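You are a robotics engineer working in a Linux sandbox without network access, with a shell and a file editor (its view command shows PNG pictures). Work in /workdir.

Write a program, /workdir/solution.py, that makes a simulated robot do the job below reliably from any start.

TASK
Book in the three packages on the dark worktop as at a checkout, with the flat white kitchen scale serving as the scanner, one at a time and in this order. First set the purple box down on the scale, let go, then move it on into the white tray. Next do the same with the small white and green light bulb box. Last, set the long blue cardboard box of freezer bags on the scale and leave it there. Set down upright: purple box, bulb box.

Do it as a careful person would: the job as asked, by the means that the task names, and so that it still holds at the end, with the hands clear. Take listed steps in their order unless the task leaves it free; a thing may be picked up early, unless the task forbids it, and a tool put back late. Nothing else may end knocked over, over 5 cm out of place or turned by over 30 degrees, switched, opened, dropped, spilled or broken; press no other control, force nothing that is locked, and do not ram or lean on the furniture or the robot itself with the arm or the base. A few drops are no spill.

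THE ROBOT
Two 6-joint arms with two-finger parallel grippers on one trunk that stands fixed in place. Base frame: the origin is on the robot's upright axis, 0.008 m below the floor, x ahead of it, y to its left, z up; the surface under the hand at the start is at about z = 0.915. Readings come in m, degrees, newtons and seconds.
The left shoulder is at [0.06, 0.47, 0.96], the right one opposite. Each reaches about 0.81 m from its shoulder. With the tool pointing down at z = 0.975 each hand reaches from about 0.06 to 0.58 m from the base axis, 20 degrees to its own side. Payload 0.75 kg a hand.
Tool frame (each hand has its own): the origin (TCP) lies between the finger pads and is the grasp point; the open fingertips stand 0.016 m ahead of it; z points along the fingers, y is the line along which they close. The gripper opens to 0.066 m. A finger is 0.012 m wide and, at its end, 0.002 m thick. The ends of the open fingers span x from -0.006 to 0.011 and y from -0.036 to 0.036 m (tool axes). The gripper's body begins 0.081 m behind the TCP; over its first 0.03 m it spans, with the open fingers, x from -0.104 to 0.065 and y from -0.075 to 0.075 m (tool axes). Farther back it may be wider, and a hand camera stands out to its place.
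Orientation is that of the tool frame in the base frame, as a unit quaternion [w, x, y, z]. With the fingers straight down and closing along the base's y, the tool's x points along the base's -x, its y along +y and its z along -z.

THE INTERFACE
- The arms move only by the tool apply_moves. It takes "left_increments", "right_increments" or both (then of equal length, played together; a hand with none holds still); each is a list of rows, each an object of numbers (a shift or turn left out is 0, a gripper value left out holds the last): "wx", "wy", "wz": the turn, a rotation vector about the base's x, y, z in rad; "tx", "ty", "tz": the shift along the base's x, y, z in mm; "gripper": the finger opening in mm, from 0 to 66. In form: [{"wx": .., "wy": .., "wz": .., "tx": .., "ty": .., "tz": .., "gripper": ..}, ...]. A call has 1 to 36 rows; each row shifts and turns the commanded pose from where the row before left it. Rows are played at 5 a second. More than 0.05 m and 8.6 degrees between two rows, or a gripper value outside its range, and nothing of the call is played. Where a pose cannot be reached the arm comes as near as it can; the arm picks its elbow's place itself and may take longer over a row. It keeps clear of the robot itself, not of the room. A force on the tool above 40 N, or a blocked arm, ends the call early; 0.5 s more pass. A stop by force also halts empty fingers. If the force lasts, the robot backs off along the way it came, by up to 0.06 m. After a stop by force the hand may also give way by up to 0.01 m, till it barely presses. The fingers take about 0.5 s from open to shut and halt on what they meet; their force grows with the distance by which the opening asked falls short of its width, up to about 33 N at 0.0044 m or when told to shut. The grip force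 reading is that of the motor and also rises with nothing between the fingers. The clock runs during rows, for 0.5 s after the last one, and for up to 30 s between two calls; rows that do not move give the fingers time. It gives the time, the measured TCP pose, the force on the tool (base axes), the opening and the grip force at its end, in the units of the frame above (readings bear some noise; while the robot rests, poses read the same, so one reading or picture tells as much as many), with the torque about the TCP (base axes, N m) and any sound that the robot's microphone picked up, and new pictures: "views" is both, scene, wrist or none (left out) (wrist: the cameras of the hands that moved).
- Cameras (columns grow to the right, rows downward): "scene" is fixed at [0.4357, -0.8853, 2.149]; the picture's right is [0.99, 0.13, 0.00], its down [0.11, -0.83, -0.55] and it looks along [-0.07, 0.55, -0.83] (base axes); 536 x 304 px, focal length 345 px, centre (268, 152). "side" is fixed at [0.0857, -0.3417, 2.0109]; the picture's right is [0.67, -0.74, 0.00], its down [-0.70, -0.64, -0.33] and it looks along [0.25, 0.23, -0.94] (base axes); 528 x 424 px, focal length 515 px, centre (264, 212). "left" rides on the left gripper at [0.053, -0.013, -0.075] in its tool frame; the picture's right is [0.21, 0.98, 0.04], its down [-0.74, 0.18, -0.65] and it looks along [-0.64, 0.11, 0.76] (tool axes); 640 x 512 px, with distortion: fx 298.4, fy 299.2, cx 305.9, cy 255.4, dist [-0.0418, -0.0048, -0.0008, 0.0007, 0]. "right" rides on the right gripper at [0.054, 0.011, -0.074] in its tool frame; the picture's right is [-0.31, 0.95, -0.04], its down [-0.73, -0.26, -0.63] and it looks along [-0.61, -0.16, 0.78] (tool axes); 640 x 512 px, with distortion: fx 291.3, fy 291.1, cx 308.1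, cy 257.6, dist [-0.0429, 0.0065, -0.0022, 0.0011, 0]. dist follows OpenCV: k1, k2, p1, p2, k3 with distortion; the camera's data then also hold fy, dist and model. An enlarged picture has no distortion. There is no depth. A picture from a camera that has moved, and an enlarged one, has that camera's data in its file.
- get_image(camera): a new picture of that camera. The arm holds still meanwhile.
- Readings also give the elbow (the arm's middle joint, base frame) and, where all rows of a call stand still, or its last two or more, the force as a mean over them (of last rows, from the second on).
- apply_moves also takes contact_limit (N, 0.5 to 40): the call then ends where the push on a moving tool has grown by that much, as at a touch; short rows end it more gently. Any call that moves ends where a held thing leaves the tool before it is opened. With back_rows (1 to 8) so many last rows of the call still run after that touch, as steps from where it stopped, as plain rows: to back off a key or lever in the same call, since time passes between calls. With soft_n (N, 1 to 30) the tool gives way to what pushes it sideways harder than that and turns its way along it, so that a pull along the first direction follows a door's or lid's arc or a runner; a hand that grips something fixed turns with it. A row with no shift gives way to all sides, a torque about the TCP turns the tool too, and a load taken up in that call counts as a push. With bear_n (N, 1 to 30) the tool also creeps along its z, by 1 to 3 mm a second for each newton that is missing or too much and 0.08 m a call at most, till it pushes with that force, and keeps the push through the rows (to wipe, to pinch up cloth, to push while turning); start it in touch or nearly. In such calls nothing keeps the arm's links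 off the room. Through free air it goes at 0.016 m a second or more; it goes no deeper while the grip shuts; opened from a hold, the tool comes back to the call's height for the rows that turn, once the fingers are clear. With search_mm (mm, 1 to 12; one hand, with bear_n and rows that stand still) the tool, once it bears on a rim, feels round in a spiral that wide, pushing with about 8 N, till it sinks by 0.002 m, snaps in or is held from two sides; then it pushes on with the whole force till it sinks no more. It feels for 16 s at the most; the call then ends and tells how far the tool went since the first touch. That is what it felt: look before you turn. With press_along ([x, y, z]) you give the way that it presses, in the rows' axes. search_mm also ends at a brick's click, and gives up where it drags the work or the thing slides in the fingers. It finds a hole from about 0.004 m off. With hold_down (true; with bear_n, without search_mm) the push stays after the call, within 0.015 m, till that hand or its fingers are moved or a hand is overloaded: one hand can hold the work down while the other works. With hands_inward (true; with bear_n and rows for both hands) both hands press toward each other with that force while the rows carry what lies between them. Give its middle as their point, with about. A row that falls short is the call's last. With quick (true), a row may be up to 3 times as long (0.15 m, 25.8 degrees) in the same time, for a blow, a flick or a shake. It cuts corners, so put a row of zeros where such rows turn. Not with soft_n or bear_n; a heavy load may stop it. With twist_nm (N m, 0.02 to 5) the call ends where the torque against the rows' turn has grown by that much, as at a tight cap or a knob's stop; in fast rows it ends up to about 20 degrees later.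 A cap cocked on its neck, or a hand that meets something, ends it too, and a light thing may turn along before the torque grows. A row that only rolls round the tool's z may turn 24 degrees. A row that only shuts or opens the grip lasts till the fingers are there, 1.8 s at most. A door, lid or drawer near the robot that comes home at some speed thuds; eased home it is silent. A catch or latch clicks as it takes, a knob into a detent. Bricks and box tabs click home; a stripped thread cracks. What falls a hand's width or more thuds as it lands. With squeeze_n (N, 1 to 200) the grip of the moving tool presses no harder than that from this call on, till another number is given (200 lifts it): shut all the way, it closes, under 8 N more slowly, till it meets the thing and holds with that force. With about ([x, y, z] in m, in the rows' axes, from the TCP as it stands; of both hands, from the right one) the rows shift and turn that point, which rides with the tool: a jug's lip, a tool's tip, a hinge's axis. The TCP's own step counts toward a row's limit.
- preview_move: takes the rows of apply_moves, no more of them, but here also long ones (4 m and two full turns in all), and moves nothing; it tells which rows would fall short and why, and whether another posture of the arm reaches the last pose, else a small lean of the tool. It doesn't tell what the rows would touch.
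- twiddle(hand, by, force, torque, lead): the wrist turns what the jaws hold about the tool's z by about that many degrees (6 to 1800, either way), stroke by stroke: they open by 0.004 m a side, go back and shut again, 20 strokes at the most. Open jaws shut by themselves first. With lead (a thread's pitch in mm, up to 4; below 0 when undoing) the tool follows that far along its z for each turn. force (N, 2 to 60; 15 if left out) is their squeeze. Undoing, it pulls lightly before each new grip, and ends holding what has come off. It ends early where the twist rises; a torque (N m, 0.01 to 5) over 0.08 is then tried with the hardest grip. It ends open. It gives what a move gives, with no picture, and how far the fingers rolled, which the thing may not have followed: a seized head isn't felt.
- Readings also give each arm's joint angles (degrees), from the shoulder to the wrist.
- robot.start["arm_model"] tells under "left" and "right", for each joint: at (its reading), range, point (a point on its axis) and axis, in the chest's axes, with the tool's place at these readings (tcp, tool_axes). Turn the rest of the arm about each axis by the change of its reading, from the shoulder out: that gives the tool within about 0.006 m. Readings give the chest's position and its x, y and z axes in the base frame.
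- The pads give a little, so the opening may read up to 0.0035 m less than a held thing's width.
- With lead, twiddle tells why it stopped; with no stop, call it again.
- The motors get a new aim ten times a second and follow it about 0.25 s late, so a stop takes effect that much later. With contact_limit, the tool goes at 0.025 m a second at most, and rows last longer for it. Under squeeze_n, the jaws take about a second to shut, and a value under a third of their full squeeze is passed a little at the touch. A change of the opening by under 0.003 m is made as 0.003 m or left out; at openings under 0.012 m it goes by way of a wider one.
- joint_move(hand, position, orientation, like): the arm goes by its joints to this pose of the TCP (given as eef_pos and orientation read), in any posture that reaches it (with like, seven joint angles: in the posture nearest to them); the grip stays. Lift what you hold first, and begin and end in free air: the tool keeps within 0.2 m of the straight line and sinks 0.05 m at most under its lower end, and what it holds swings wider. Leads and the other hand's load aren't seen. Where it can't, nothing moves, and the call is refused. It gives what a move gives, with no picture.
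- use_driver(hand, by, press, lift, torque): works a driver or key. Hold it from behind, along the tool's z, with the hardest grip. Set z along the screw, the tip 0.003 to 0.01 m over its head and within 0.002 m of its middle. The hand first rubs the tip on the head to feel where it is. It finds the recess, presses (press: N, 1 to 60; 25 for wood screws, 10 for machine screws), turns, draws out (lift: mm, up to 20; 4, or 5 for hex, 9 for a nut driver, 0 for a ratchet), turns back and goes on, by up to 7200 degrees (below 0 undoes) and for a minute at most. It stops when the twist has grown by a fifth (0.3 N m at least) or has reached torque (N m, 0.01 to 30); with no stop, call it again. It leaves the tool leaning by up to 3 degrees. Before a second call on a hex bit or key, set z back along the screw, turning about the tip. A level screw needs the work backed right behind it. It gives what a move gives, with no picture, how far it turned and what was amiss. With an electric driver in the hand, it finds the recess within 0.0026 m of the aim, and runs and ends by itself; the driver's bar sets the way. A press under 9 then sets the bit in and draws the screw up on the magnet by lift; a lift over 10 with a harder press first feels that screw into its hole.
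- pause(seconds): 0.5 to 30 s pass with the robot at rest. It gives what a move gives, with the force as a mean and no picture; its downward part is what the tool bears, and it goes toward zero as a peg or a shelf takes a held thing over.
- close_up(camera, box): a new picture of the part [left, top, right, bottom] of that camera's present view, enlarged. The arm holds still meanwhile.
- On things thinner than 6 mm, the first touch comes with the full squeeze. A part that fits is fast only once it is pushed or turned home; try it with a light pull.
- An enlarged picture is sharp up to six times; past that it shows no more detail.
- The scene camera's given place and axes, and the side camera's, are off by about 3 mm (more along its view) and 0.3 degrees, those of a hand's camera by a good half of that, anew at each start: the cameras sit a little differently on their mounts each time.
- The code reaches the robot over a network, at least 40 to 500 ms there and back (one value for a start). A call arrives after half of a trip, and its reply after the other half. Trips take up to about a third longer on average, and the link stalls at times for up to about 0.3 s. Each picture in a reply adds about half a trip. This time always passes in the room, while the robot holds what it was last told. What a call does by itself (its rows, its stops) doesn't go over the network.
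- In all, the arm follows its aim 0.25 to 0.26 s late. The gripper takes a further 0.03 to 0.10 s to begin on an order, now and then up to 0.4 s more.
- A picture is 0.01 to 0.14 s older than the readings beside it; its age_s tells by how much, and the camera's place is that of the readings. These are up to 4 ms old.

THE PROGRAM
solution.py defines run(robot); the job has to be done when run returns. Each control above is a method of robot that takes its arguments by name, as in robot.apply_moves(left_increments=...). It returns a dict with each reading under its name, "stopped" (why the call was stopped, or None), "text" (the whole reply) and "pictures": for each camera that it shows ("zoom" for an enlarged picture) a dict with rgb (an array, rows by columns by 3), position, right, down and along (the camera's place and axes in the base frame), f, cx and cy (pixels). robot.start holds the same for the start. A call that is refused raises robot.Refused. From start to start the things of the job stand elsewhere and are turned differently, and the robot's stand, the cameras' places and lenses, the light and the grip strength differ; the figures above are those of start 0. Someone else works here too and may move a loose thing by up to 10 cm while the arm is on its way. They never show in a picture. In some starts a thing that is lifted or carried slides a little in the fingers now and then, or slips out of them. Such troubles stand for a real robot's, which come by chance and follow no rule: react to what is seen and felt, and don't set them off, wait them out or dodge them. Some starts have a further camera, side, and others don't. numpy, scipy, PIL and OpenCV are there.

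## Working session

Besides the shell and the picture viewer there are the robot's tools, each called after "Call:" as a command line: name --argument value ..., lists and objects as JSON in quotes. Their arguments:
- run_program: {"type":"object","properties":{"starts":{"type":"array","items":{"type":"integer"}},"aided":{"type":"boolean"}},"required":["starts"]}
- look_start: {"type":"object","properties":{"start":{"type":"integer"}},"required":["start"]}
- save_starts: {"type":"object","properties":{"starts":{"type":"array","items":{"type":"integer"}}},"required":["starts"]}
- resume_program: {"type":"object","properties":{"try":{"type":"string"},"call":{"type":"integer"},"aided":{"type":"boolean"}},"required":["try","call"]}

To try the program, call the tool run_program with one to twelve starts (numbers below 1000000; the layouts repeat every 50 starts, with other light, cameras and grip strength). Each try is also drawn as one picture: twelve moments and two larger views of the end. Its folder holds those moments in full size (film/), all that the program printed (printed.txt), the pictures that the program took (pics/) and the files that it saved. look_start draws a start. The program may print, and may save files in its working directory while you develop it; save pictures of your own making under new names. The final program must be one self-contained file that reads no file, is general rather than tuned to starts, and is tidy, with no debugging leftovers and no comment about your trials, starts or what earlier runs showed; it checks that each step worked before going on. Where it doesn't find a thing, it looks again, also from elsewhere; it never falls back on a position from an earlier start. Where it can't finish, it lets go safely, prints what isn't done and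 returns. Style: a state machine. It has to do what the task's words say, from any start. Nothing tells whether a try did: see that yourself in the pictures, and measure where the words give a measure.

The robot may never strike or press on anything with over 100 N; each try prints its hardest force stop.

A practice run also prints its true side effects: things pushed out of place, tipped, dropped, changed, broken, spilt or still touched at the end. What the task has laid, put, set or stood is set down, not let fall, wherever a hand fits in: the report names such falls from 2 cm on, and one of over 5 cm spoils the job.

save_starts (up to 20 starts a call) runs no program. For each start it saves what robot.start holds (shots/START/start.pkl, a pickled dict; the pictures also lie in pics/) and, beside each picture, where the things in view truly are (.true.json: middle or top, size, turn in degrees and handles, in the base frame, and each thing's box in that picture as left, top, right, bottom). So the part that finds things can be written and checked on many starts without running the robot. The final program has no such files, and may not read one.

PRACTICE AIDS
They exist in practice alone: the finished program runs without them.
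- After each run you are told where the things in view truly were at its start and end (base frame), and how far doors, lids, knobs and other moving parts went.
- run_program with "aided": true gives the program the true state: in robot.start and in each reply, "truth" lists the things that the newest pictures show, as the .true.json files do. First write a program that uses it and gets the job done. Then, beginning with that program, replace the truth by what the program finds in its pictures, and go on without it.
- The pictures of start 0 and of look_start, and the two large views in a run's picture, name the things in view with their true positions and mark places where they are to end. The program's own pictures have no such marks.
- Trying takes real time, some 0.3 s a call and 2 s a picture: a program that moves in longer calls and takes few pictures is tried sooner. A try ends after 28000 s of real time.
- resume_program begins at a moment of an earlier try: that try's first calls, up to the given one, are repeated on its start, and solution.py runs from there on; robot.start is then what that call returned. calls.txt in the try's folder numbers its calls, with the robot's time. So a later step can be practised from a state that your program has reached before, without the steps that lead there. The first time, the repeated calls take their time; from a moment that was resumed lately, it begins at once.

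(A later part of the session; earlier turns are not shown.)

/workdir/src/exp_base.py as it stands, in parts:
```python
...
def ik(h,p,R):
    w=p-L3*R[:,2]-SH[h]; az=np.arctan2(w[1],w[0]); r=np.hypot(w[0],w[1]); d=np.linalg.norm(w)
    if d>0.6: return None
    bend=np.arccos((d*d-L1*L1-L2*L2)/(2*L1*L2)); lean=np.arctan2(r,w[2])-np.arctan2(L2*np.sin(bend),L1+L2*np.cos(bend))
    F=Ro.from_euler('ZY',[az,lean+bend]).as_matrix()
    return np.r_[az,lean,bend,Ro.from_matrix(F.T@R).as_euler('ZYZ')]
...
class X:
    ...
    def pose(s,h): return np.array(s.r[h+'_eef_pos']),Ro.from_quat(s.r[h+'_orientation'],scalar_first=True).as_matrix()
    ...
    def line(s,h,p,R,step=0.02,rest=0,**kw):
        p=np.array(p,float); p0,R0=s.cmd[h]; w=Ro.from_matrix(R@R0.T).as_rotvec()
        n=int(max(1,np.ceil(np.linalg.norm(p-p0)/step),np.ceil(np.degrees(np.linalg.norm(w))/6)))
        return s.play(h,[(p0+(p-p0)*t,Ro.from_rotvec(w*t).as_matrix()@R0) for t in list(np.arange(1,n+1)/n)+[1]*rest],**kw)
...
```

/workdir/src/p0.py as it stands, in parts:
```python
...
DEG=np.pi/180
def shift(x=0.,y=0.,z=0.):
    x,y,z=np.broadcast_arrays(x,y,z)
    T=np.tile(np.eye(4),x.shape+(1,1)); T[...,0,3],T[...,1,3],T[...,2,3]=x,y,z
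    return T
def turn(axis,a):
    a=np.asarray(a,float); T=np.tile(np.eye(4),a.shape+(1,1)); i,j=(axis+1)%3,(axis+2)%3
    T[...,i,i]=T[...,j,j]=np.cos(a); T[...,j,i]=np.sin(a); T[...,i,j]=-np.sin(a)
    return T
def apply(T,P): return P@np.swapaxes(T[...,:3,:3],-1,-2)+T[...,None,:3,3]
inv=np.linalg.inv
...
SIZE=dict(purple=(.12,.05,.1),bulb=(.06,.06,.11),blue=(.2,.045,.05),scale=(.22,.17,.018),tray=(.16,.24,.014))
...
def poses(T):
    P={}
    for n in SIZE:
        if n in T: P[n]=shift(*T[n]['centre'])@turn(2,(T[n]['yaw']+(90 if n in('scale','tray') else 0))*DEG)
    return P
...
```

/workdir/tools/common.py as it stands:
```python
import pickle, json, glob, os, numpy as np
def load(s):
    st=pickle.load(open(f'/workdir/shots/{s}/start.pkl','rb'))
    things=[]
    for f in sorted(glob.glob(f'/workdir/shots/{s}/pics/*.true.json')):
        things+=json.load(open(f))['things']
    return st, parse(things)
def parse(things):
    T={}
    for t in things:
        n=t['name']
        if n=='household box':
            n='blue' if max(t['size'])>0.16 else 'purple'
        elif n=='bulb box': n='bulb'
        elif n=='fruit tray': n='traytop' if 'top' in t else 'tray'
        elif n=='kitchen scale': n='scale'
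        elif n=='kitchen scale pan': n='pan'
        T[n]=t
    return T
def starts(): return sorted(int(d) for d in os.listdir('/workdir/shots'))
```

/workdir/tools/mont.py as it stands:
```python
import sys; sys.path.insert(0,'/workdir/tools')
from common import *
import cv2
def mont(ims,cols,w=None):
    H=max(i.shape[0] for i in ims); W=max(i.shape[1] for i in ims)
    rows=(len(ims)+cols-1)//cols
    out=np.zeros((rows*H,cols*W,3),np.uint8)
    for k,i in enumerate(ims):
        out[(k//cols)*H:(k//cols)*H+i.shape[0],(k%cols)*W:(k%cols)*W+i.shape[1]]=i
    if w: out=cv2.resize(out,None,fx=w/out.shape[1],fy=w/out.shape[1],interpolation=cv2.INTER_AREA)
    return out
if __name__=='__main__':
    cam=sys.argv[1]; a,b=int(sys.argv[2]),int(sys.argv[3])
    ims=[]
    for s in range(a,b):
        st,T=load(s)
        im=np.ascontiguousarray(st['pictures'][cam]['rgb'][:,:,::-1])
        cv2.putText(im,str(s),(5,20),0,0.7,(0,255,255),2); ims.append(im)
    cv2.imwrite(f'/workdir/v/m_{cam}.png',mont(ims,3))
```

```bash
cd /workdir; cat > tools/fric2.py <<'E'
import sys; sys.path+=['tools','src']
from exp_base import *
from scipy.optimize import least_squares
np.set_printoptions(precision=2,suppress=True,linewidth=190,floatmode='fixed',sign=' ')
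for run in sys.argv[1:]:
  for h in ('right',):
    L=[]
    for e in pickle.load(open(run+'/log.pkl','rb')):
        if 'cmd' in e and e['h']==h:
            if any('reach' in k for k in e['r']): break
            L.append(e)
    Q=np.array([np.degrees(ik(h,np.array(e['r'][h+'_eef_pos']),Ro.from_quat(e['r'][h+'_orientation'],scalar_first=True).as_matrix())) for e in L])
    J=np.array([e['r'][h+'_joint angles'] for e in L])[:,[0,1,3,4,5,6]]
    print('ik-reading',(Q-J).mean(0),(Q-J).std(0))
    dQ=np.diff(Q,axis=0); free=np.array([e['tag'].split()[-1:] not in (['down'],['shut'],['lift'],['over'],['open']) for e in L[1:]])
    def E(x): return np.array([np.degrees(ik(h,e['cmd'][0]+x[:3]/1000,e['cmd'][1]@Ro.from_rotvec(x[3:6],degrees=True).as_matrix())) for e in L])[1:]-Q[1:]
    def res(x): return np.r_[((E(x)-np.sign(dQ)*x[6:12]-x[12:18])*(np.abs(dQ)>1)*free[:,None]).ravel(),x[12:18]*[3,.1,.1,3,.1,3],x[:3]*.02]
    x=least_squares(res,np.zeros(18),loss='soft_l1',f_scale=.2).x; print(x)
    for e,d,c in list(zip(L[1:],dQ,E(x))):
        if 'down' not in e['tag']: print(f"{e['tag']:14s}",np.clip(d,-9.99,9.99),c,e['r'][h+'_contact_force'])
E
python3 tools/fric2.py runs/005_start7 runs/005_start20 runs/005_start8
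```

```text
ik-reading [ -0.00  11.22 -11.20   0.03  -0.04   0.03] [ 0.04  0.06  0.08  0.06  0.07  0.08]
[-1.18 -1.01  4.83 -0.66 -0.48 -0.18  0.17  0.59  0.52  0.10  0.33  0.09  0.01 -0.44 -0.28  0.01 -0.23  0.00]
bulb high      [-9.99  9.99 -9.99 -9.99  1.56  9.99] [-0.15  0.23 -0.82 -0.04  0.16  0.20] [-9.7, -7.6, -8.8]
bulb hover     [-0.72 -0.01  9.99  0.61 -8.72  4.98] [-0.16 -0.05  0.13  0.10 -0.79  0.01] [1.6, 2.7, 6.2]
bulb near      [-2.11  0.21  5.28  0.20 -6.72  0.01] [-0.18 -0.05  0.44 -0.07 -0.54  0.02] [0.5, 1.2, 6.3]
bulb near      [-0.26  0.08  1.29 -0.13 -0.78  0.12] [-0.28 -0.03  0.19 -0.15 -0.43 -0.02] [0.3, 1.5, 6.0]
               [ 2.29  0.38 -9.99 -0.16  9.99 -4.73] [ 0.14  0.08 -0.74 -0.20  0.33  0.12] [-9.3, -9.0, -8.8]
park           [ 9.99 -9.99  9.99  9.99 -0.87 -9.99] [ 0.10 -0.96  0.19  0.13 -0.14 -0.30] [2.3, 7.9, 9.2]
purple high    [-9.99  9.99 -9.48  9.99 -9.99 -9.99] [-0.23  0.32 -0.97  0.12 -0.34 -0.41] [-9.4, -4.9, -6.2]
purple hover   [ 0.25  0.35  9.35  0.05 -9.99 -2.75] [ 0.17  0.07  0.17 -0.06 -0.60  0.09] [1.2, -0.5, 6.6]
purple near    [ 1.70  2.30  3.83  0.15 -5.68  0.14] [ 0.34  0.05  0.29 -0.29 -0.72  0.48] [0.5, -1.7, 6.1]
purple near    [ 0.62  0.59  0.37 -0.37 -0.84  1.09] [ 0.13 -0.14  0.51 -0.11 -0.93 -0.23] [1.2, 0.1, 5.9]
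purple in      [ 1.08  2.66  2.74  0.51 -6.01 -1.07] [ 0.18  0.02  0.29 -0.07 -0.60 -0.05] [0.6, -0.4, 6.1]
purple at      [ 0.94  2.22  1.39  0.34 -3.72 -0.16] [ 0.14  0.18 -0.06 -0.03 -0.12  0.07] [0.7, -0.3, 6.3]
purple shut    [ 0.03  0.36 -0.04  0.30  0.06 -0.24] [ 0.11 -0.18 -0.02 -0.34 -0.18  0.31] [-0.2, 0.1, 4.5]
purple lift    [-0.10 -0.41 -7.48 -2.14  9.71  3.68] [ 0.15 -1.96 -0.56 -0.11 -0.11 -0.01] [2.6, 0.7, -9.9]
purple over    [ 9.47  9.99 -9.99  3.92  9.99 -9.93] [ 0.26 -0.41 -0.66 -0.06 -0.03 -0.37] [-15.1, -13.5, -9.5]
purple over    [ 0.50  1.53 -0.62 -0.68  0.57 -0.07] [ 0.12 -0.70  0.18  0.05 -0.63 -0.45] [-15.0, -14.9, -8.5]
purple open    [ 0.02 -0.00  0.00 -0.01 -0.01  0.02] [ 0.17 -0.45  1.26 -0.23 -0.75  0.01] [0.5, -0.3, -0.2]
purple back    [-3.02 -4.14 -4.30 -0.19  9.99  0.61] [-0.02 -2.43 -0.57 -0.25 -0.00  0.27] [1.2, 0.7, -8.1]
               [ 0.03  0.34 -9.99 -0.38  9.99  3.62] [-0.05  0.02 -0.86 -0.24  0.09  0.18] [-16.6, -12.9, -12.2]
park           [ 9.99 -9.99  9.99 -9.99  7.66  9.99] [ 0.19 -0.86  0.41 -0.12  0.00  0.16] [3.2, 8.7, 6.7]
ik-reading [ -0.02  11.22 -11.22   0.04  -0.01   0.01] [ 0.03  0.06  0.09  0.07  0.09  0.06]
[-0.55 -2.01  8.65 -0.71 -0.61 -0.04  0.20  0.68  0.34  0.21  0.19  0.05 -0.03 -0.70 -0.80 -0.01  0.35  0.00]
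bulb high      [-9.99  9.99 -2.20  9.99 -9.99 -9.99] [-0.12  0.02 -1.16  0.15  0.00  0.18] [-9.5, 0.4, -5.4]
bulb hover     [ 1.36 -0.13  9.74  0.76 -9.99 -3.87] [ 0.02  0.16 -0.27  0.15  0.09 -0.28] [1.1, -1.2, 7.7]
bulb near      [ 3.07  2.79  3.36  0.57 -6.17 -0.71] [ 0.07  0.39 -0.57  0.07  0.46 -0.10] [1.0, -1.7, 7.7]
bulb near      [ 0.54  0.95  0.11  0.05 -0.35 -0.15] [ 0.06  0.20 -0.64  0.06  0.20  0.20] [-1.7, -2.7, 4.4]
               [-3.77 -1.87 -9.99 -2.21  9.99  5.59] [-0.15 -1.62 -1.11 -0.01  0.05  0.07] [1.8, 1.0, -8.4]
park           [ 9.99 -9.99  1.22 -9.99  9.99  9.99] [ 0.36 -0.92 -0.28 -0.24  0.62  0.20] [3.5, 11.3, 7.6]
purple high    [-9.99  9.99 -9.99 -9.99 -9.99  9.99] [-0.15 -0.18 -1.01 -0.45  0.11  0.08] [-10.7, -17.6, -9.5]
purple hover   [-0.54  0.31  9.09 -0.95 -8.14  7.14] [-0.22 -0.01 -0.39 -0.49  0.14 -0.01] [1.2, 3.8, 7.1]
purple near    [-2.35  1.84  2.71 -0.70 -4.55  0.80] [-0.31  0.05 -0.66 -0.20  0.42 -0.46] [1.1, 2.1, 6.8]
purple near    [-0.65  0.39 -0.03  0.18 -0.38 -0.33] [-0.15  0.04 -0.65 -0.18  0.39 -0.53] [0.9, 1.3, 6.3]
purple in      [-1.96  2.18  1.06 -0.60 -3.62  0.64] [-0.34 -0.17 -0.27 -0.11 -0.08 -0.74] [0.2, 3.2, 7.9]
purple at      [-1.69  1.24  1.28 -0.61 -3.37  0.12] [-0.36 -0.06 -0.61  0.10  0.25 -0.78] [1.3, 2.8, 7.2]
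purple shut    [-0.13  0.31 -0.10  0.12  0.08 -0.28] [-0.22 -0.36 -0.52 -0.02  0.16 -0.51] [1.1, 1.8, 4.3]
purple lift    [-0.03 -0.08 -6.30  2.43  6.43 -5.78] [-0.07 -2.00 -1.75 -0.25  0.74 -0.55] [-3.5, -4.4, -9.9]
purple over    [-9.99  9.41 -9.99  9.99  1.27 -9.99] [-0.29  0.02 -1.84  0.40  0.62 -0.24] [-21.7, -17.5, -10.3]
purple over    [ 0.47  0.17  5.21 -0.52 -5.75 -4.48] [-0.12 -1.74 -0.38  0.08  0.00 -0.34] [16.3, 12.0, 6.0]
purple open    [ 0.08  0.40  0.62 -0.33  0.12 -0.84] [-0.05 -0.26 -0.27 -0.22  0.20  0.13] [4.2, 1.4, 5.6]
purple back    [-5.38 -6.26  1.38 -0.37  9.17  0.07] [-0.30 -2.57 -0.83 -0.22  0.60  0.20] [12.5, 9.3, -1.2]
               [-0.04  0.05 -9.99 -1.66  8.56  6.44] [-0.26 -1.39 -1.30 -0.22  0.42 -0.00] [-10.7, -5.9, -10.0]
park           [ 9.99 -9.99  9.99 -9.99  9.99  9.99] [ 0.15 -1.11 -0.38 -0.27  0.82 -0.01] [3.4, 11.6, 8.9]
ik-reading [  0.01  11.22 -11.20  -0.07  -0.04   0.10] [ 0.04  0.04  0.05  0.10  0.05  0.10]
[-1.39  1.27  4.56 -0.88 -0.27 -0.12  0.06  0.71  0.32  0.15  0.19  0.26  0.00 -0.19 -0.75 -0.02  0.04  0.00]
bulb high      [-9.99  9.99 -1.58 -9.99 -9.99  9.99] [ 0.20  0.65 -1.11 -0.29 -0.18  0.60] [-9.0, -7.4, -4.6]
bulb hover     [-0.54  3.32  6.36 -4.94 -8.21  9.20] [ 0.34  0.27  0.15 -0.33  0.02  0.27] [1.5, 0.6, 5.8]
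bulb near      [-2.29  2.96  2.17 -1.97 -4.39  1.47] [-0.20  0.69 -0.54  0.29 -0.29 -0.67] [0.7, 1.8, 6.4]
bulb near      [-1.19  1.03 -0.05  0.64 -1.10 -1.32] [-0.00  0.71 -1.17  0.05 -0.26 -0.16] [-10.2, -7.7, -2.4]
               [ 3.93 -4.06 -9.43  5.40  9.99 -7.89] [ 0.14 -1.23 -1.15  0.18  0.14 -0.32] [1.9, -0.3, -7.6]
park           [ 9.99 -9.99  2.75  9.99  9.99 -9.99] [ 0.01 -0.57 -0.24 -0.05  0.31 -0.30] [0.6, 8.9, 5.4]
purple high    [-8.01  9.99 -8.44 -9.99 -9.99  9.99] [ 0.15  0.44 -0.95 -0.19  0.26  0.48] [-5.4, -10.8, -3.6]
purple hover   [-0.37  2.58  7.14 -3.45 -6.77  8.72] [-0.08  0.56 -0.56  0.21  0.12 -0.02] [-1.1, 0.7, 6.6]
purple near    [-3.45  3.05  1.33 -0.80 -4.78  0.44] [-0.04  0.39 -0.58  0.16 -0.02 -0.28] [-2.4, -1.8, 3.4]
purple near    [-0.44  0.41 -0.06  0.05 -0.53 -0.10] [-0.11  0.29 -0.40 -0.19 -0.42 -0.28] [-2.3, -3.4, 2.9]
purple in      [-2.94  2.94  0.24 -1.65 -4.41  0.28] [-0.25  0.38 -0.12 -0.44 -0.82  0.38] [-1.6, 0.0, 5.0]
purple at      [-2.16  2.23  0.63 -1.69 -3.63  1.47] [-0.15  0.55 -0.58 -0.24 -0.34  0.29] [-3.5, -2.4, 4.3]
purple shut    [-0.10  0.03  0.11 -0.10 -0.29  0.38] [-0.05  0.52 -0.69 -0.14 -0.05 -0.09] [-1.4, -1.0, 2.7]
purple lift    [ 0.11 -0.96 -5.60  4.78  6.52 -8.40] [ 0.03 -1.54 -1.63  0.34  0.23 -0.63] [1.2, 0.3, -9.6]
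```

```bash
cd /workdir; cat > tools/tips.py <<'E'
import sys; sys.path+=['tools','src']
from mont import *
from scipy.spatial.transform import Rotation as Ro
out=[]
for h in('left','right'):
  for side in(-1,1):
    acc=[]
    for s in starts():
        st,T=load(s); p=st['pictures'][h]; R=Ro.from_quat(st[h+'_orientation'],scalar_first=True).as_matrix(); t=np.array(st[h+'_eef_pos'])
        # virtual camera at the mean mount, looking at the tip; the picture is mapped on a plane through the tip
        c=np.array([.0488,-.0144 if h=='left' else .0122,-.0725]); tip=np.array([0,side*.033,.016]); a=(tip-c)/np.linalg.norm(tip-c)
        r=np.array([0,1.,0]); r-=a*(a@r); r/=np.linalg.norm(r); d=np.cross(a,r)
        U,V=np.meshgrid(np.arange(-.022,.022,.0001),np.arange(-.012,.036,.0001))
        P=(tip+U[...,None]*r+V[...,None]*d)@R.T+t-p['position']; P=P@np.array([p['right'],p['down'],p['along']]).T
        K=np.array([[p['f'],0,p['cx']],[0,p['fy'],p['cy']],[0,0,1]]); im=cv2.undistort(p['rgb'][:,:,::-1].copy(),K,p['dist'])
        acc.append(cv2.remap(im,(p['cx']+p['f']*P[...,0]/P[...,2]).astype('f4'),(p['cy']+p['fy']*P[...,1]/P[...,2]).astype('f4'),cv2.INTER_CUBIC))
    best=np.argsort([-np.percentile(a[:200],15) for a in acc])[:3]
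    for im in [acc[i] for i in best]+[np.mean(acc,0)]:
        im=(255*(im/255.)**0.5).astype('u1')
        for x in(-.006,0,.006):
            X=np.array([x,side*.033,.016]); q=c+(X-c)*((tip-c)@a)/((X-c)@a)-tip
            cv2.circle(im,(int(220+q@r*1e4),int(120+q@d*1e4)),3,(0,0,255),-1)
        out.append(im)
cv2.imwrite('v/a.png',mont(out,4,1400))
E
python3 tools/tips.py
```

```text
(no output)
```

View /workdir/v/a.png

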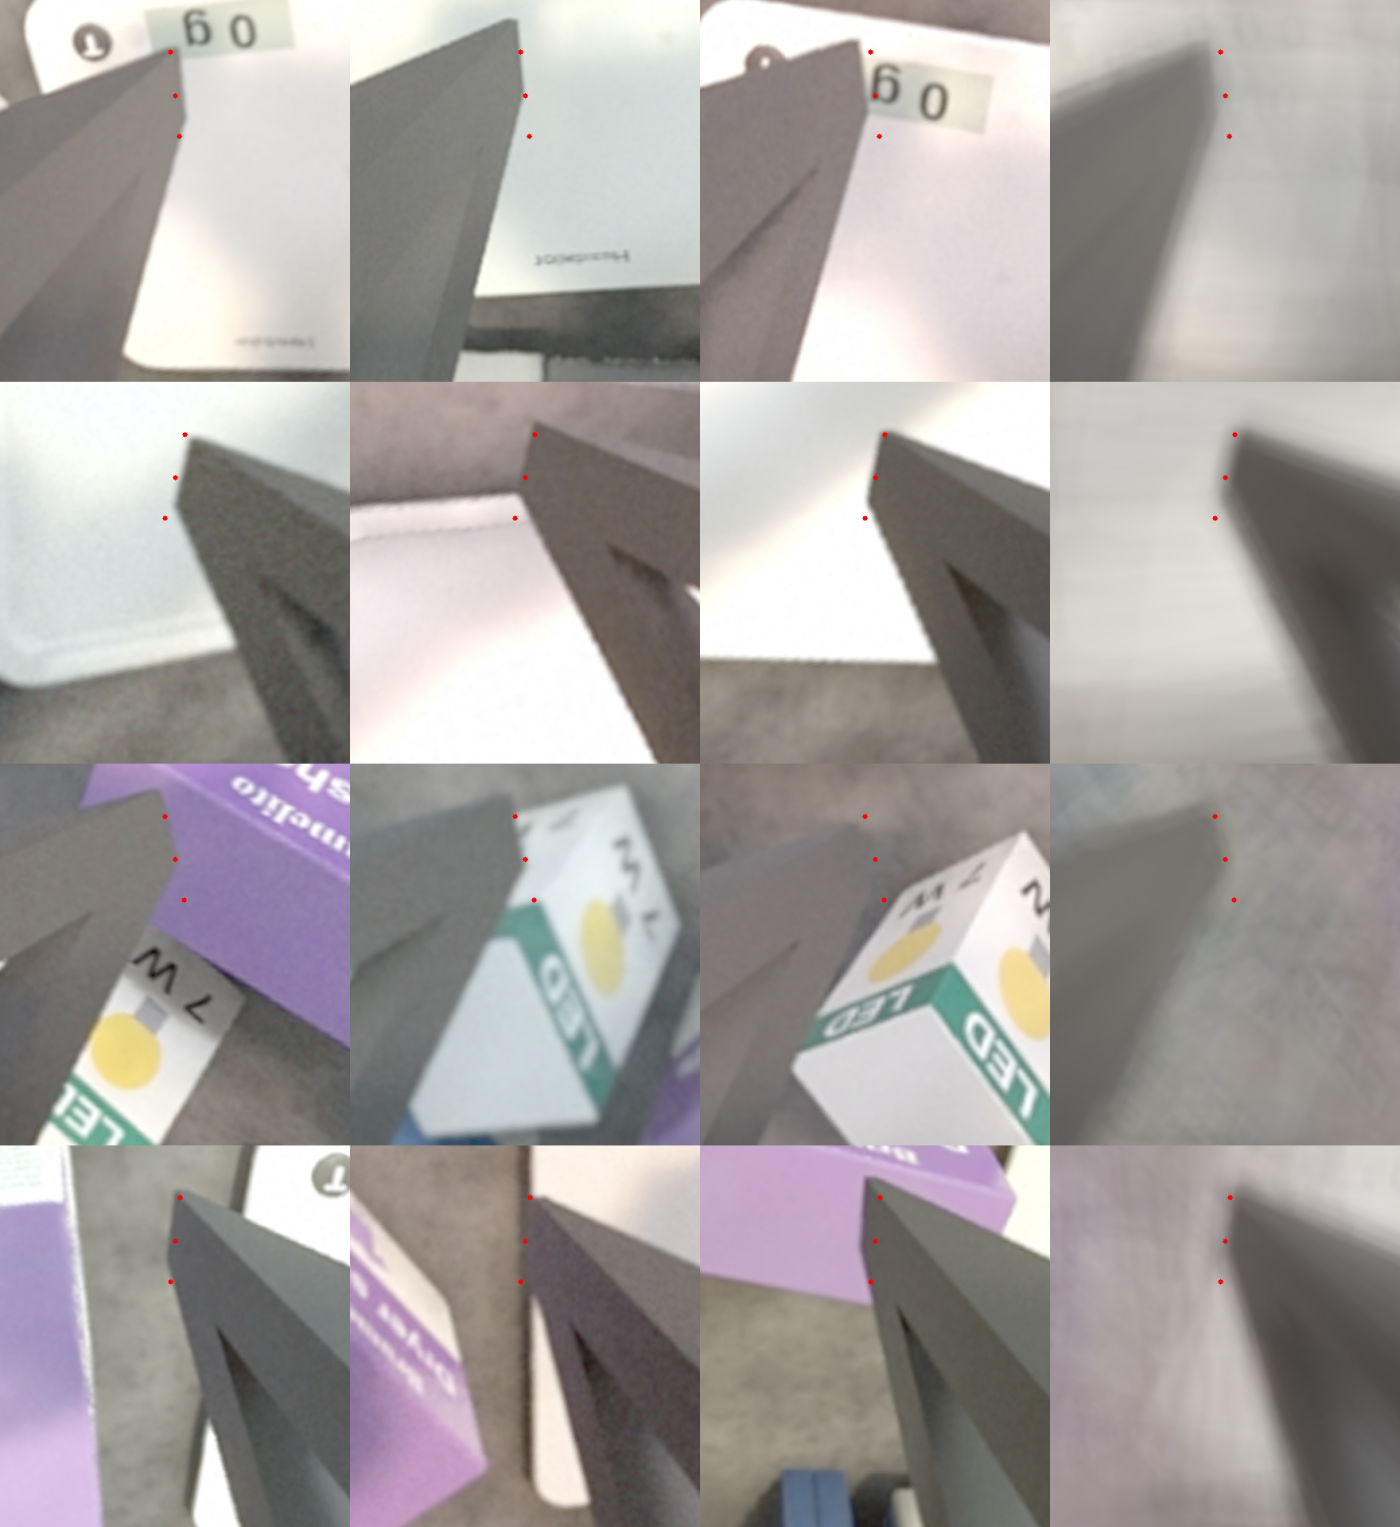

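```bash
cd /workdir; cat > src/v0.py <<'E'
import numpy as np, cv2
from scipy.spatial.transform import Rotation
from p0 import shift,turn,apply,inv,DEG,SIZE
def nudge(pose,steps):
    steps=np.asarray(steps,float); out=np.tile(pose,steps.shape[:-1]+(1,1))
    out[...,:3,:3]=Rotation.from_rotvec(steps[...,3:]).as_matrix()@pose[:3,:3]; out[...,:3,3]+=steps[...,:3]
    return out
class Outline:
    def __init__(s,colour,lines,step=.008):
        s.colour=colour; rows=[]
        for a,b,nl,cl,nr,cr in lines:
            a,b=np.array(a,float),np.array(b,float); n=max(1,round(np.linalg.norm(b-a)/step)); c=np.linspace(a,b,n+1)
            rows+=[np.r_[p,q,nl,nr,cl,cr] for p,q in zip(c,c[1:])]
        r=np.array(rows,'f4'); s.a,s.b,s.nl,s.nr=r[:,0:3],r[:,3:6],r[:,6:9],r[:,9:12]; s.cl,s.cr=r[:,12],r[:,13]
UP=np.array([0,0,1.])
def carton(size,colour,band,lid,ends,disc=None):
    lines=[]; h=size[2]/2
    for k in range(4):
        n=np.round(turn(2,k*np.pi/2)[:3,0]); t=np.cross(UP,n); c=n*size[k%2]/2; w=size[1-k%2]/2; ink=bool(k%2 or ends)
        P=lambda u,z:c+u*t+z*UP
        ink2=bool(1-k%2 or ends)
        lines+=[(P(w,h),P(-w,h),n,ink,UP,lid),(P(-w,-h),P(w,-h),n,0,-UP,0),(P(w,-h),P(w,h-band),n,0,t,0),(P(w,h-band),P(w,h),n,ink,t,ink2)]
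        if ink: lines.append((P(-w,h-band),P(w,h-band),n,1,n,0))
        if disc:
            ring=[P(disc[1]*np.cos(a),disc[0]+disc[2]*np.sin(a)) for a in np.linspace(0,2*np.pi,13)]
            lines+=[(p,q,n,1,n,0) for p,q in zip(ring,ring[1:])]
    return Outline(colour,lines)
def rounded(a,b,r,z):
    pts=[]
    for k,(sx,sy) in enumerate([(1,1),(-1,1),(-1,-1),(1,-1)]):
        pts+=[(sx*(a-r)+r*np.cos(t),sy*(b-r)+r*np.sin(t),z) for t in (k+np.linspace(0,1,4))*np.pi/2]
    return pts+pts[:1]
def plate(size,r,button=None):
    ring=rounded(size[0]/2,size[1]/2,r,size[2]/2); lines=[(p,q,UP,1,UP,0) for p,q in zip(ring,ring[1:])]
    if button:
        ring=[(button[0]+button[2]*np.cos(a),button[1]+button[2]*np.sin(a),size[2]/2+.002) for a in np.linspace(0,2*np.pi,9)]
        lines+=[(p,q,UP,0,UP,1) for p,q in zip(ring,ring[1:])]*2
    return Outline('white',lines)
MODEL=dict(purple=carton(SIZE['purple'],'purple',.055,1,0),blue=carton(SIZE['blue'],'blue',.0275,1,0),bulb=carton(SIZE['bulb'],'green',.024,0,1,(.006,.017,.017)),
 scale=plate(SIZE['scale'],.02,(-.086,-.055,.009)),tray=plate(SIZE['tray'],.025))
def ramp(x,a,b): return np.clip((x-a)/(b-a),0,1)
def blur(x,s): return cv2.GaussianBlur(x,(0,0),s)
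def slopes(x): return cv2.Sobel(x,-1,1,0)/8,cv2.Sobel(x,-1,0,1)/8
class View:
    def __init__(s,p):
        K=np.array([[p['f'],0,p['cx']],[0,p.get('fy',p['f']),p['cy']],[0,0,1]]); rgb=np.ascontiguousarray(p['rgb'])
        if p.get('dist') is not None: rgb=cv2.undistort(rgb,K,np.array(p['dist'],float))
        s.rgb=rgb; s.f=p['f']; s.eye=np.array(p['position']); R=np.array([p['right'],p['down'],p['along']]); s.matrix=K@np.c_[R,-R@s.eye]
        s.free=np.ones(rgb.shape[:2],'f4'); s.cache={}
        soft=blur(rgb.astype('f4'),.9); s.log=np.log(soft+12)
        gx,gy=slopes(soft); xx,yy,xy=(gx*gx).mean(2),(gy*gy).mean(2),(gx*gy).mean(2)
        norm=cv2.dilate(xx+yy,np.ones((5,5)))+(1.+.012*soft.mean(2))**2
        s.lines=np.dstack([(xx-yy)/norm,2*xy/norm])
    def tint(s,colour):
        if colour=='white': return s.log.mean(2)/.6
        r,b=[(c-np.clip(np.median(c),-.1,.1)) for c in (s.log[...,0]-s.log[...,1],s.log[...,2]-s.log[...,1])]
        if colour=='purple': return ramp(np.minimum(1.3*r,b),.1,.26)
        if colour=='blue': return ramp(np.minimum(-r,2*b),.15,.35)*ramp(-r-.7*b,-.1,.05)
        return np.maximum(ramp(np.minimum(-r,.45-3*b),.12,.32),ramp(np.minimum(-b-1.2*r,1+8*r),.25,.45))
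    def field(s,colour,sigma):
        if colour not in s.cache:
            g=np.dstack(slopes(blur(s.tint(colour).astype('f4'),.8)))/.36; m=cv2.dilate(np.linalg.norm(g,axis=2),np.ones((5,5)))
            s.cache[colour]=np.dstack([s.lines,g/np.maximum(m,1)[...,None]])*s.free[...,None]
        key=(colour,round(2*np.log2(max(sigma,.7))))
        if key not in s.cache:
            sg=2**(key[1]/2); s.cache[key]=blur(s.cache[colour],sg)*np.float32(np.hypot(1,sg/1.1))
        return s.cache[key]
    def project(s,P):
        q=P@s.matrix[:,:3].T+s.matrix[:,3]; return q[...,:2]/np.maximum(q[...,2:],1e-3)
    def hide(s,P,grow=0):
        hull=cv2.convexHull(np.clip(s.project(P),-1e4,1e4).astype('i4')); cv2.fillConvexPoly(s.free,hull,0)
        if grow: cv2.polylines(s.free,[hull],True,0,2*grow)
        s.cache={}
    def score(s,m,poses,slack,parts=False):
        M=(s.matrix@poses).astype('f4'); eye=np.einsum('nji,nj->ni',poses[:,:3,:3],s.eye-poses[:,:3,3]).astype('f4'); dist=np.linalg.norm(eye,axis=1,keepdims=True)
        A=M[:,:,:3]@m.a.T+M[:,:,3:]; B=M[:,:,:3]@m.b.T+M[:,:,3:]
        za,zb=np.maximum(A[:,2],1e-3),np.maximum(B[:,2],1e-3); ua,va,ub,vb=A[:,0]/za,A[:,1]/za,B[:,0]/zb,B[:,1]/zb
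        u,v,du,dv=(ua+ub)/2,(va+vb)/2,ub-ua,vb-va; L=np.sqrt(du*du+dv*dv)+1e-6; nx,ny=dv/L,-du/L
        w=np.minimum(L*za/s.f,.012)
        vl=np.clip((eye@m.nl.T-(m.a*m.nl).sum(1))/dist/.2,0,1); vr=np.clip((eye@m.nr.T-(m.a*m.nr).sum(1))/dist/.2,0,1)
        F=cv2.remap(s.field(m.colour,slack*s.f/float(np.median(dist))),u,v,cv2.INTER_LINEAR); free=cv2.remap(s.free,u,v,cv2.INTER_NEAREST)
        we=w*np.maximum(vl,vr); wc=w*(vl*m.cl-vr*m.cr); seen=.25+.75*free
        e=(we*free*np.clip(F[...,0]*(nx*nx-ny*ny)+F[...,1]*2*nx*ny,-.3,1.2)).sum(1)/((we*seen).sum(1)+.01)
        c=(wc*free*np.clip(F[...,2]*nx+F[...,3]*ny,-1.2,1.2)).sum(1)/((np.abs(wc)*seen).sum(1)+.01)
        return (e,c) if parts else (e+c)/2
rng=np.random.default_rng(0)
def fit(m,views,pose,spread,slacks=(.008,.004,.002,.001,.0005),n=200,it=5,pull=.004):
    spread=np.array(spread,float); mean=np.zeros(6); cov=np.eye(6); k=n//6; w=np.log(k+.5)-np.log(np.arange(1,k+1)); w/=w.sum()
    for slack in slacks:
        for _ in range(it):
            X=mean+rng.standard_normal((n,6))@np.linalg.cholesky(cov+1e-8*np.eye(6)).T; P=nudge(pose,X*spread)
            sc=np.mean([v.score(m,P,slack) for v in views],0)-pull*(X**2*(spread>0)).sum(1)
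            D=X[np.argsort(-sc)[:k]]-mean; cov=.3*cov+.7*(D.T*w)@D; mean=mean+w@D
        cov=cov*1.5
    P=nudge(pose,mean*spread); return P,float(np.mean([v.score(m,P[None],slack) for v in views]))
def draw(im,v,m,pose,col):
    eye=apply(inv(pose),v.eye[None])[0]; vis=np.maximum(((eye-m.a)*m.nl).sum(1),((eye-m.a)*m.nr).sum(1))>0
    for a,b in zip(v.project(apply(pose,m.a[vis])),v.project(apply(pose,(m.a*.3+.7*m.b)[vis]))):
        if np.abs(np.r_[a,b]).max()<3000: cv2.line(im,tuple((a*16).astype(int)),tuple((b*16).astype(int)),col,1,cv2.LINE_AA,4)
def finger_hull(side,gap):
    g=gap/2
    return np.array([(x,side*(g+y),z) for x,y,z in [(.008,0,.017),(-.003,0,.017),(.008,.002,.017),(.031,.004,-.04),(.031,.027,-.04),(.022,.024,-.026),(-.027,.004,-.045),(-.027,.027,-.045),(.02,.005,-.07),(.02,.027,-.07),(-.02,.005,-.07)]])
E
cat > tools/t_wrist.py <<'E'
import sys,time; sys.path+=['tools','src']
from mont import *; from v0 import *; from p0 import poses
np.set_printoptions(precision=1,suppress=True,linewidth=170,floatmode='fixed',sign=' ')
ims=[]
for run in sys.argv[1:]:
  for e in pickle.load(open(run+'/log.pkl','rb')):
    if 'pic' not in e or e['cam'] not in('left','right') or e['tag'].split()[-1] not in('high','hover','near','in','at','back'): continue
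    h=e['cam']; n=e['tag'].split()[0]; r=e['r']; T=shift(*r[h+'_eef_pos']); T[:3,:3]=Rotation.from_quat(r[h+'_orientation'],scalar_first=True).as_matrix()
    t=time.time(); v=View(e['pic'])
    for sd in(-1,1): v.hide(apply(T,finger_hull(sd,r[h+'_finger_gap'])),6)
    P0=poses(e['truth'])[n]; P,sc=fit(MODEL[n],[v],P0,[.008]*3+[4*DEG]*3)
    true=P0@inv(P)@T; E=inv(T)@true
    print(f"{e['tag']:13s}",h[0],f'{sc:.2f}',np.ravel(v.score(MODEL[n],P[None],.0005,True))*10,'tcp err(base)',(true-T)[:3,3]*1000,'rot(base)',Rotation.from_matrix(true[:3,:3]@T[:3,:3].T).as_rotvec(degrees=True),'tool',E[:3,3]*1000,Rotation.from_matrix(E[:3,:3]).as_rotvec(degrees=True),round(time.time()-t,2))
    im=(v.rgb[:,:,::-1]*(.6+.4*v.free[...,None])+(1-v.free[...,None])*[40,0,0]).astype('u1').copy(); draw(im,v,MODEL[n],P0,(0,0,255)); draw(im,v,MODEL[n],P,(0,255,0))
    if e['tag'].split()[-1] in('hover','near'): ims.append(im)
cv2.imwrite('v/a.png',mont(ims,4,2000))
E
python3 tools/t_wrist.py runs/005_start7 runs/005_start20 runs/005_start8
```

```text
bulb high     r 0.68 [ 6.6  7.1] tcp err(base) [ 2.8 -3.0  2.8] rot(base) [ 3.1 -1.0 -1.4] tool [-4.9  0.1 -0.8] [-2.0  1.6  2.5] 0.15
bulb hover    r 0.62 [ 5.1  7.4] tcp err(base) [ 3.7 -3.0 -0.0] rot(base) [ 4.1 -0.7 -0.9] tool [-4.2  0.9  2.0] [-2.5  2.7  2.1] 0.14
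bulb near     r 0.59 [ 4.5  7.2] tcp err(base) [ 2.6 -0.2 -0.1] rot(base) [ 4.5 -0.9 -0.1] tool [-1.6  1.8  0.8] [-3.3  2.8  1.6] 0.12
purple high   r 0.70 [ 7.0  7.0] tcp err(base) [-2.7  1.7 -0.3] rot(base) [ 0.5 -0.2 -1.6] tool [-0.3  3.1  0.6] [ 0.7 -0.6  1.5] 0.1
purple hover  r 0.69 [ 7.2  6.7] tcp err(base) [-1.5  2.1  0.5] rot(base) [ 0.2  0.5 -1.7] tool [-1.4  2.2  0.1] [ 0.2  0.0  1.7] 0.11
purple near   r 0.66 [ 6.9  6.2] tcp err(base) [-1.5  2.5  0.3] rot(base) [ 0.2  0.7 -1.7] tool [-1.7  2.4  0.5] [ 0.1  0.1  1.8] 0.12
purple in     r 0.62 [ 6.4  5.9] tcp err(base) [-1.7  2.8 -0.4] rot(base) [-0.0  0.8 -1.4] tool [-1.5  2.7  1.1] [-0.1  0.3  1.6] 0.15
purple at     r 0.48 [ 5.9  3.8] tcp err(base) [-1.8  3.1 -0.9] rot(base) [-0.2  0.4 -1.7] tool [-1.5  2.9  1.7] [ 0.5  0.4  1.7] 0.16
purple back   r 0.73 [ 6.9  7.7] tcp err(base) [-3.0  1.6 -0.4] rot(base) [-0.4  0.8 -1.6] tool [-1.2  3.1  1.1] [-0.0  0.3  1.8] 0.12
purple high   l 0.71 [ 6.4  7.9] tcp err(base) [ 0.3 -3.0 -6.7] rot(base) [ 3.6 -0.6  1.3] tool [ 2.6  0.6  6.9] [-1.3  3.6 -0.7] 0.08
purple hover  l 0.70 [ 6.3  7.8] tcp err(base) [-0.9 -1.4 -6.9] rot(base) [ 3.3 -0.1  0.3] tool [ 3.8 -0.8  6.0] [-0.2  3.3 -0.2] 0.09
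purple near   l 0.67 [ 5.5  7.8] tcp err(base) [-1.7 -2.7 -7.3] rot(base) [ 3.1 -0.2  0.3] tool [ 3.3 -1.6  7.1] [-0.2  3.1 -0.2] 0.14
purple in     l 0.53 [ 5.2  5.4] tcp err(base) [-2.5 -2.8 -7.8] rot(base) [ 3.1  0.1 -0.2] tool [ 3.4 -2.4  7.6] [ 0.3  3.1 -0.0] 0.12
purple at     l 0.18 [ 3.7  0.0] tcp err(base) [ 3.8  6.3 -8.7] rot(base) [ 0.1  0.3  1.8] tool [ 10.7   3.6   1.6] [-1.1  0.0 -1.5] 0.19
purple back   l 0.22 [ 4.3  0.0] tcp err(base) [ 7.4 -2.9 -9.7] rot(base) [ 3.9 -2.8 -7.2] tool [ 11.0   5.6   2.4] [ 6.9  4.1  3.0] 0.2
bulb high     r 0.59 [ 5.9  6.0] tcp err(base) [-0.5 -5.0 -1.7] rot(base) [-5.4  2.5  1.5] tool [ 4.7 -2.2 -1.2] [-0.2  6.0 -1.6] 0.11
bulb hover    r 0.56 [ 5.1  6.1] tcp err(base) [-1.8 -3.5 -3.9] rot(base) [-6.3  3.3  2.5] tool [ 5.4 -0.4  0.9] [-0.9  7.1 -2.6] 0.1
bulb near     r 0.48 [ 3.7  5.9] tcp err(base) [-4.4 -5.2 -4.6] rot(base) [-6.0  2.6  3.1] tool [ 8.1  0.9 -0.1] [-0.9  6.4 -3.1] 0.12
purple high   r 0.66 [ 6.1  7.1] tcp err(base) [-0.4  5.4 10.7] rot(base) [-1.7 -2.7  0.1] tool [-5.4  5.0 -9.5] [ 0.6 -3.1 -0.6] 0.11
purple hover  r 0.67 [ 6.3  7.1] tcp err(base) [-2.8  7.6  8.8] rot(base) [-2.0 -3.7  0.6] tool [-1.8  6.5 -9.9] [ 0.1 -4.1 -1.0] 0.1
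purple near   r 0.65 [ 5.5  7.4] tcp err(base) [-2.1  8.2  8.1] rot(base) [-2.4 -3.6  1.2] tool [-1.7  7.2 -9.2] [ 0.1 -4.1 -1.6] 0.12
purple in     r 0.61 [ 5.1  7.1] tcp err(base) [-2.9  9.7  7.7] rot(base) [-2.6 -3.4  1.3] tool [-0.5  8.3 -9.6] [ 0.3 -4.1 -1.9] 0.12
purple at     r 0.38 [ 3.4  4.3] tcp err(base) [-18.4   7.8   7.7] rot(base) [-2.6 -2.8  1.2] tool [ 10.2   1.8 -18.7] [ 0.5 -3.4 -1.9] 0.17
purple back   r 0.75 [ 6.4  8.5] tcp err(base) [-2.4 -3.3 -9.2] rot(base) [-3.5 -2.2  1.3] tool [ 8.4  2.4  5.1] [ 0.7  3.7 -2.2] 0.14
purple high   l 0.76 [ 6.7  8.5] tcp err(base) [-1.9  5.1 11.9] rot(base) [-2.9 -0.9 -1.0] tool [ -3.5  -1.8 -12.5] [ 0.2 -2.9  1.3] 0.1
purple hover  l 0.71 [ 5.6  8.6] tcp err(base) [  0.8   5.8  10.7] rot(base) [-3.1 -0.7 -0.8] tool [ -2.4   1.3 -11.9] [ 0.2 -3.2  0.9] 0.1
purple near   l 0.72 [ 6.2  8.2] tcp err(base) [  0.4   6.4  10.4] rot(base) [-2.9 -0.6 -0.2] tool [ -1.9   1.1 -12.0] [-0.1 -3.0  0.3] 0.12
purple in     l 0.67 [ 6.3  7.0] tcp err(base) [ 0.9  6.6  9.5] rot(base) [-2.7 -0.3 -0.1] tool [ -1.1   1.5 -11.5] [ 0.1 -2.7  0.1] 0.12
purple at     l 0.63 [ 6.0  6.6] tcp err(base) [ 0.6  6.5  9.1] rot(base) [-2.7 -0.1 -0.5] tool [ -1.0   1.2 -11.1] [ 0.5 -2.7  0.3] 0.15
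purple back   l 0.47 [ 6.4  2.9] tcp err(base) [ 3.1  1.4  2.8] rot(base) [-5.4 -0.1 -3.4] tool [ 0.7 -1.4 -4.1] [-2.1 -0.0  6.0] 0.2
bulb high     r 0.66 [ 5.5  7.6] tcp err(base) [13.6 -1.0  3.5] rot(base) [ 1.3  5.8 -1.1] tool [-12.1  -1.0   7.1] [-0.1  5.8  1.7] 0.11
bulb hover    r 0.53 [ 4.7  6.0] tcp err(base) [ 7.2 -2.2  2.4] rot(base) [ 2.5  5.1  1.1] tool [-6.8 -2.0  3.4] [-2.4  5.2  1.0] 0.11
bulb near     r 0.49 [ 4.5  5.3] tcp err(base) [-5.3  2.3  2.0] rot(base) [ 1.2  0.8  2.2] tool [ 2.3  2.2 -5.2] [-2.4  0.8 -0.8] 0.13
purple high   r 0.73 [ 6.3  8.3] tcp err(base) [ 1.6  2.1  0.7] rot(base) [ 0.2 -0.7 -2.1] tool [-1.8  1.9  0.8] [ 1.4 -0.7  1.6] 0.1
purple hover  r 0.74 [ 6.8  8.0] tcp err(base) [ 2.1  1.4  0.5] rot(base) [ 0.9 -0.3 -1.9] tool [-1.9  1.3  1.2] [ 0.7 -0.4  1.9] 0.1
purple near   r 0.66 [ 6.1  7.1] tcp err(base) [ 1.9  1.3 -0.0] rot(base) [ 0.7 -0.6 -2.0] tool [-1.4  1.1  1.5] [ 0.9 -0.7  1.9] 0.12
purple in     r 0.53 [ 5.5  5.1] tcp err(base) [ 2.1  0.6 -0.7] rot(base) [ 0.9 -0.5 -2.9] tool [-1.0  0.4  2.0] [ 1.4 -0.6  2.7] 0.12
purple at     r 0.18 [ 3.6  0.0] tcp err(base) [-16.6   8.7  -9.3] rot(base) [ 1.1  2.6  0.1] tool [17.7 10.2 -4.5] [-1.0  2.5  0.8] 0.2
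purple back   r 0.30 [ 6.1  0.0] tcp err(base) [ 0.8  6.0  2.9] rot(base) [-4.2 -2.0  3.1] tool [ 0.1  5.1 -4.3] [-0.8 -4.2 -3.6] 0.19
```

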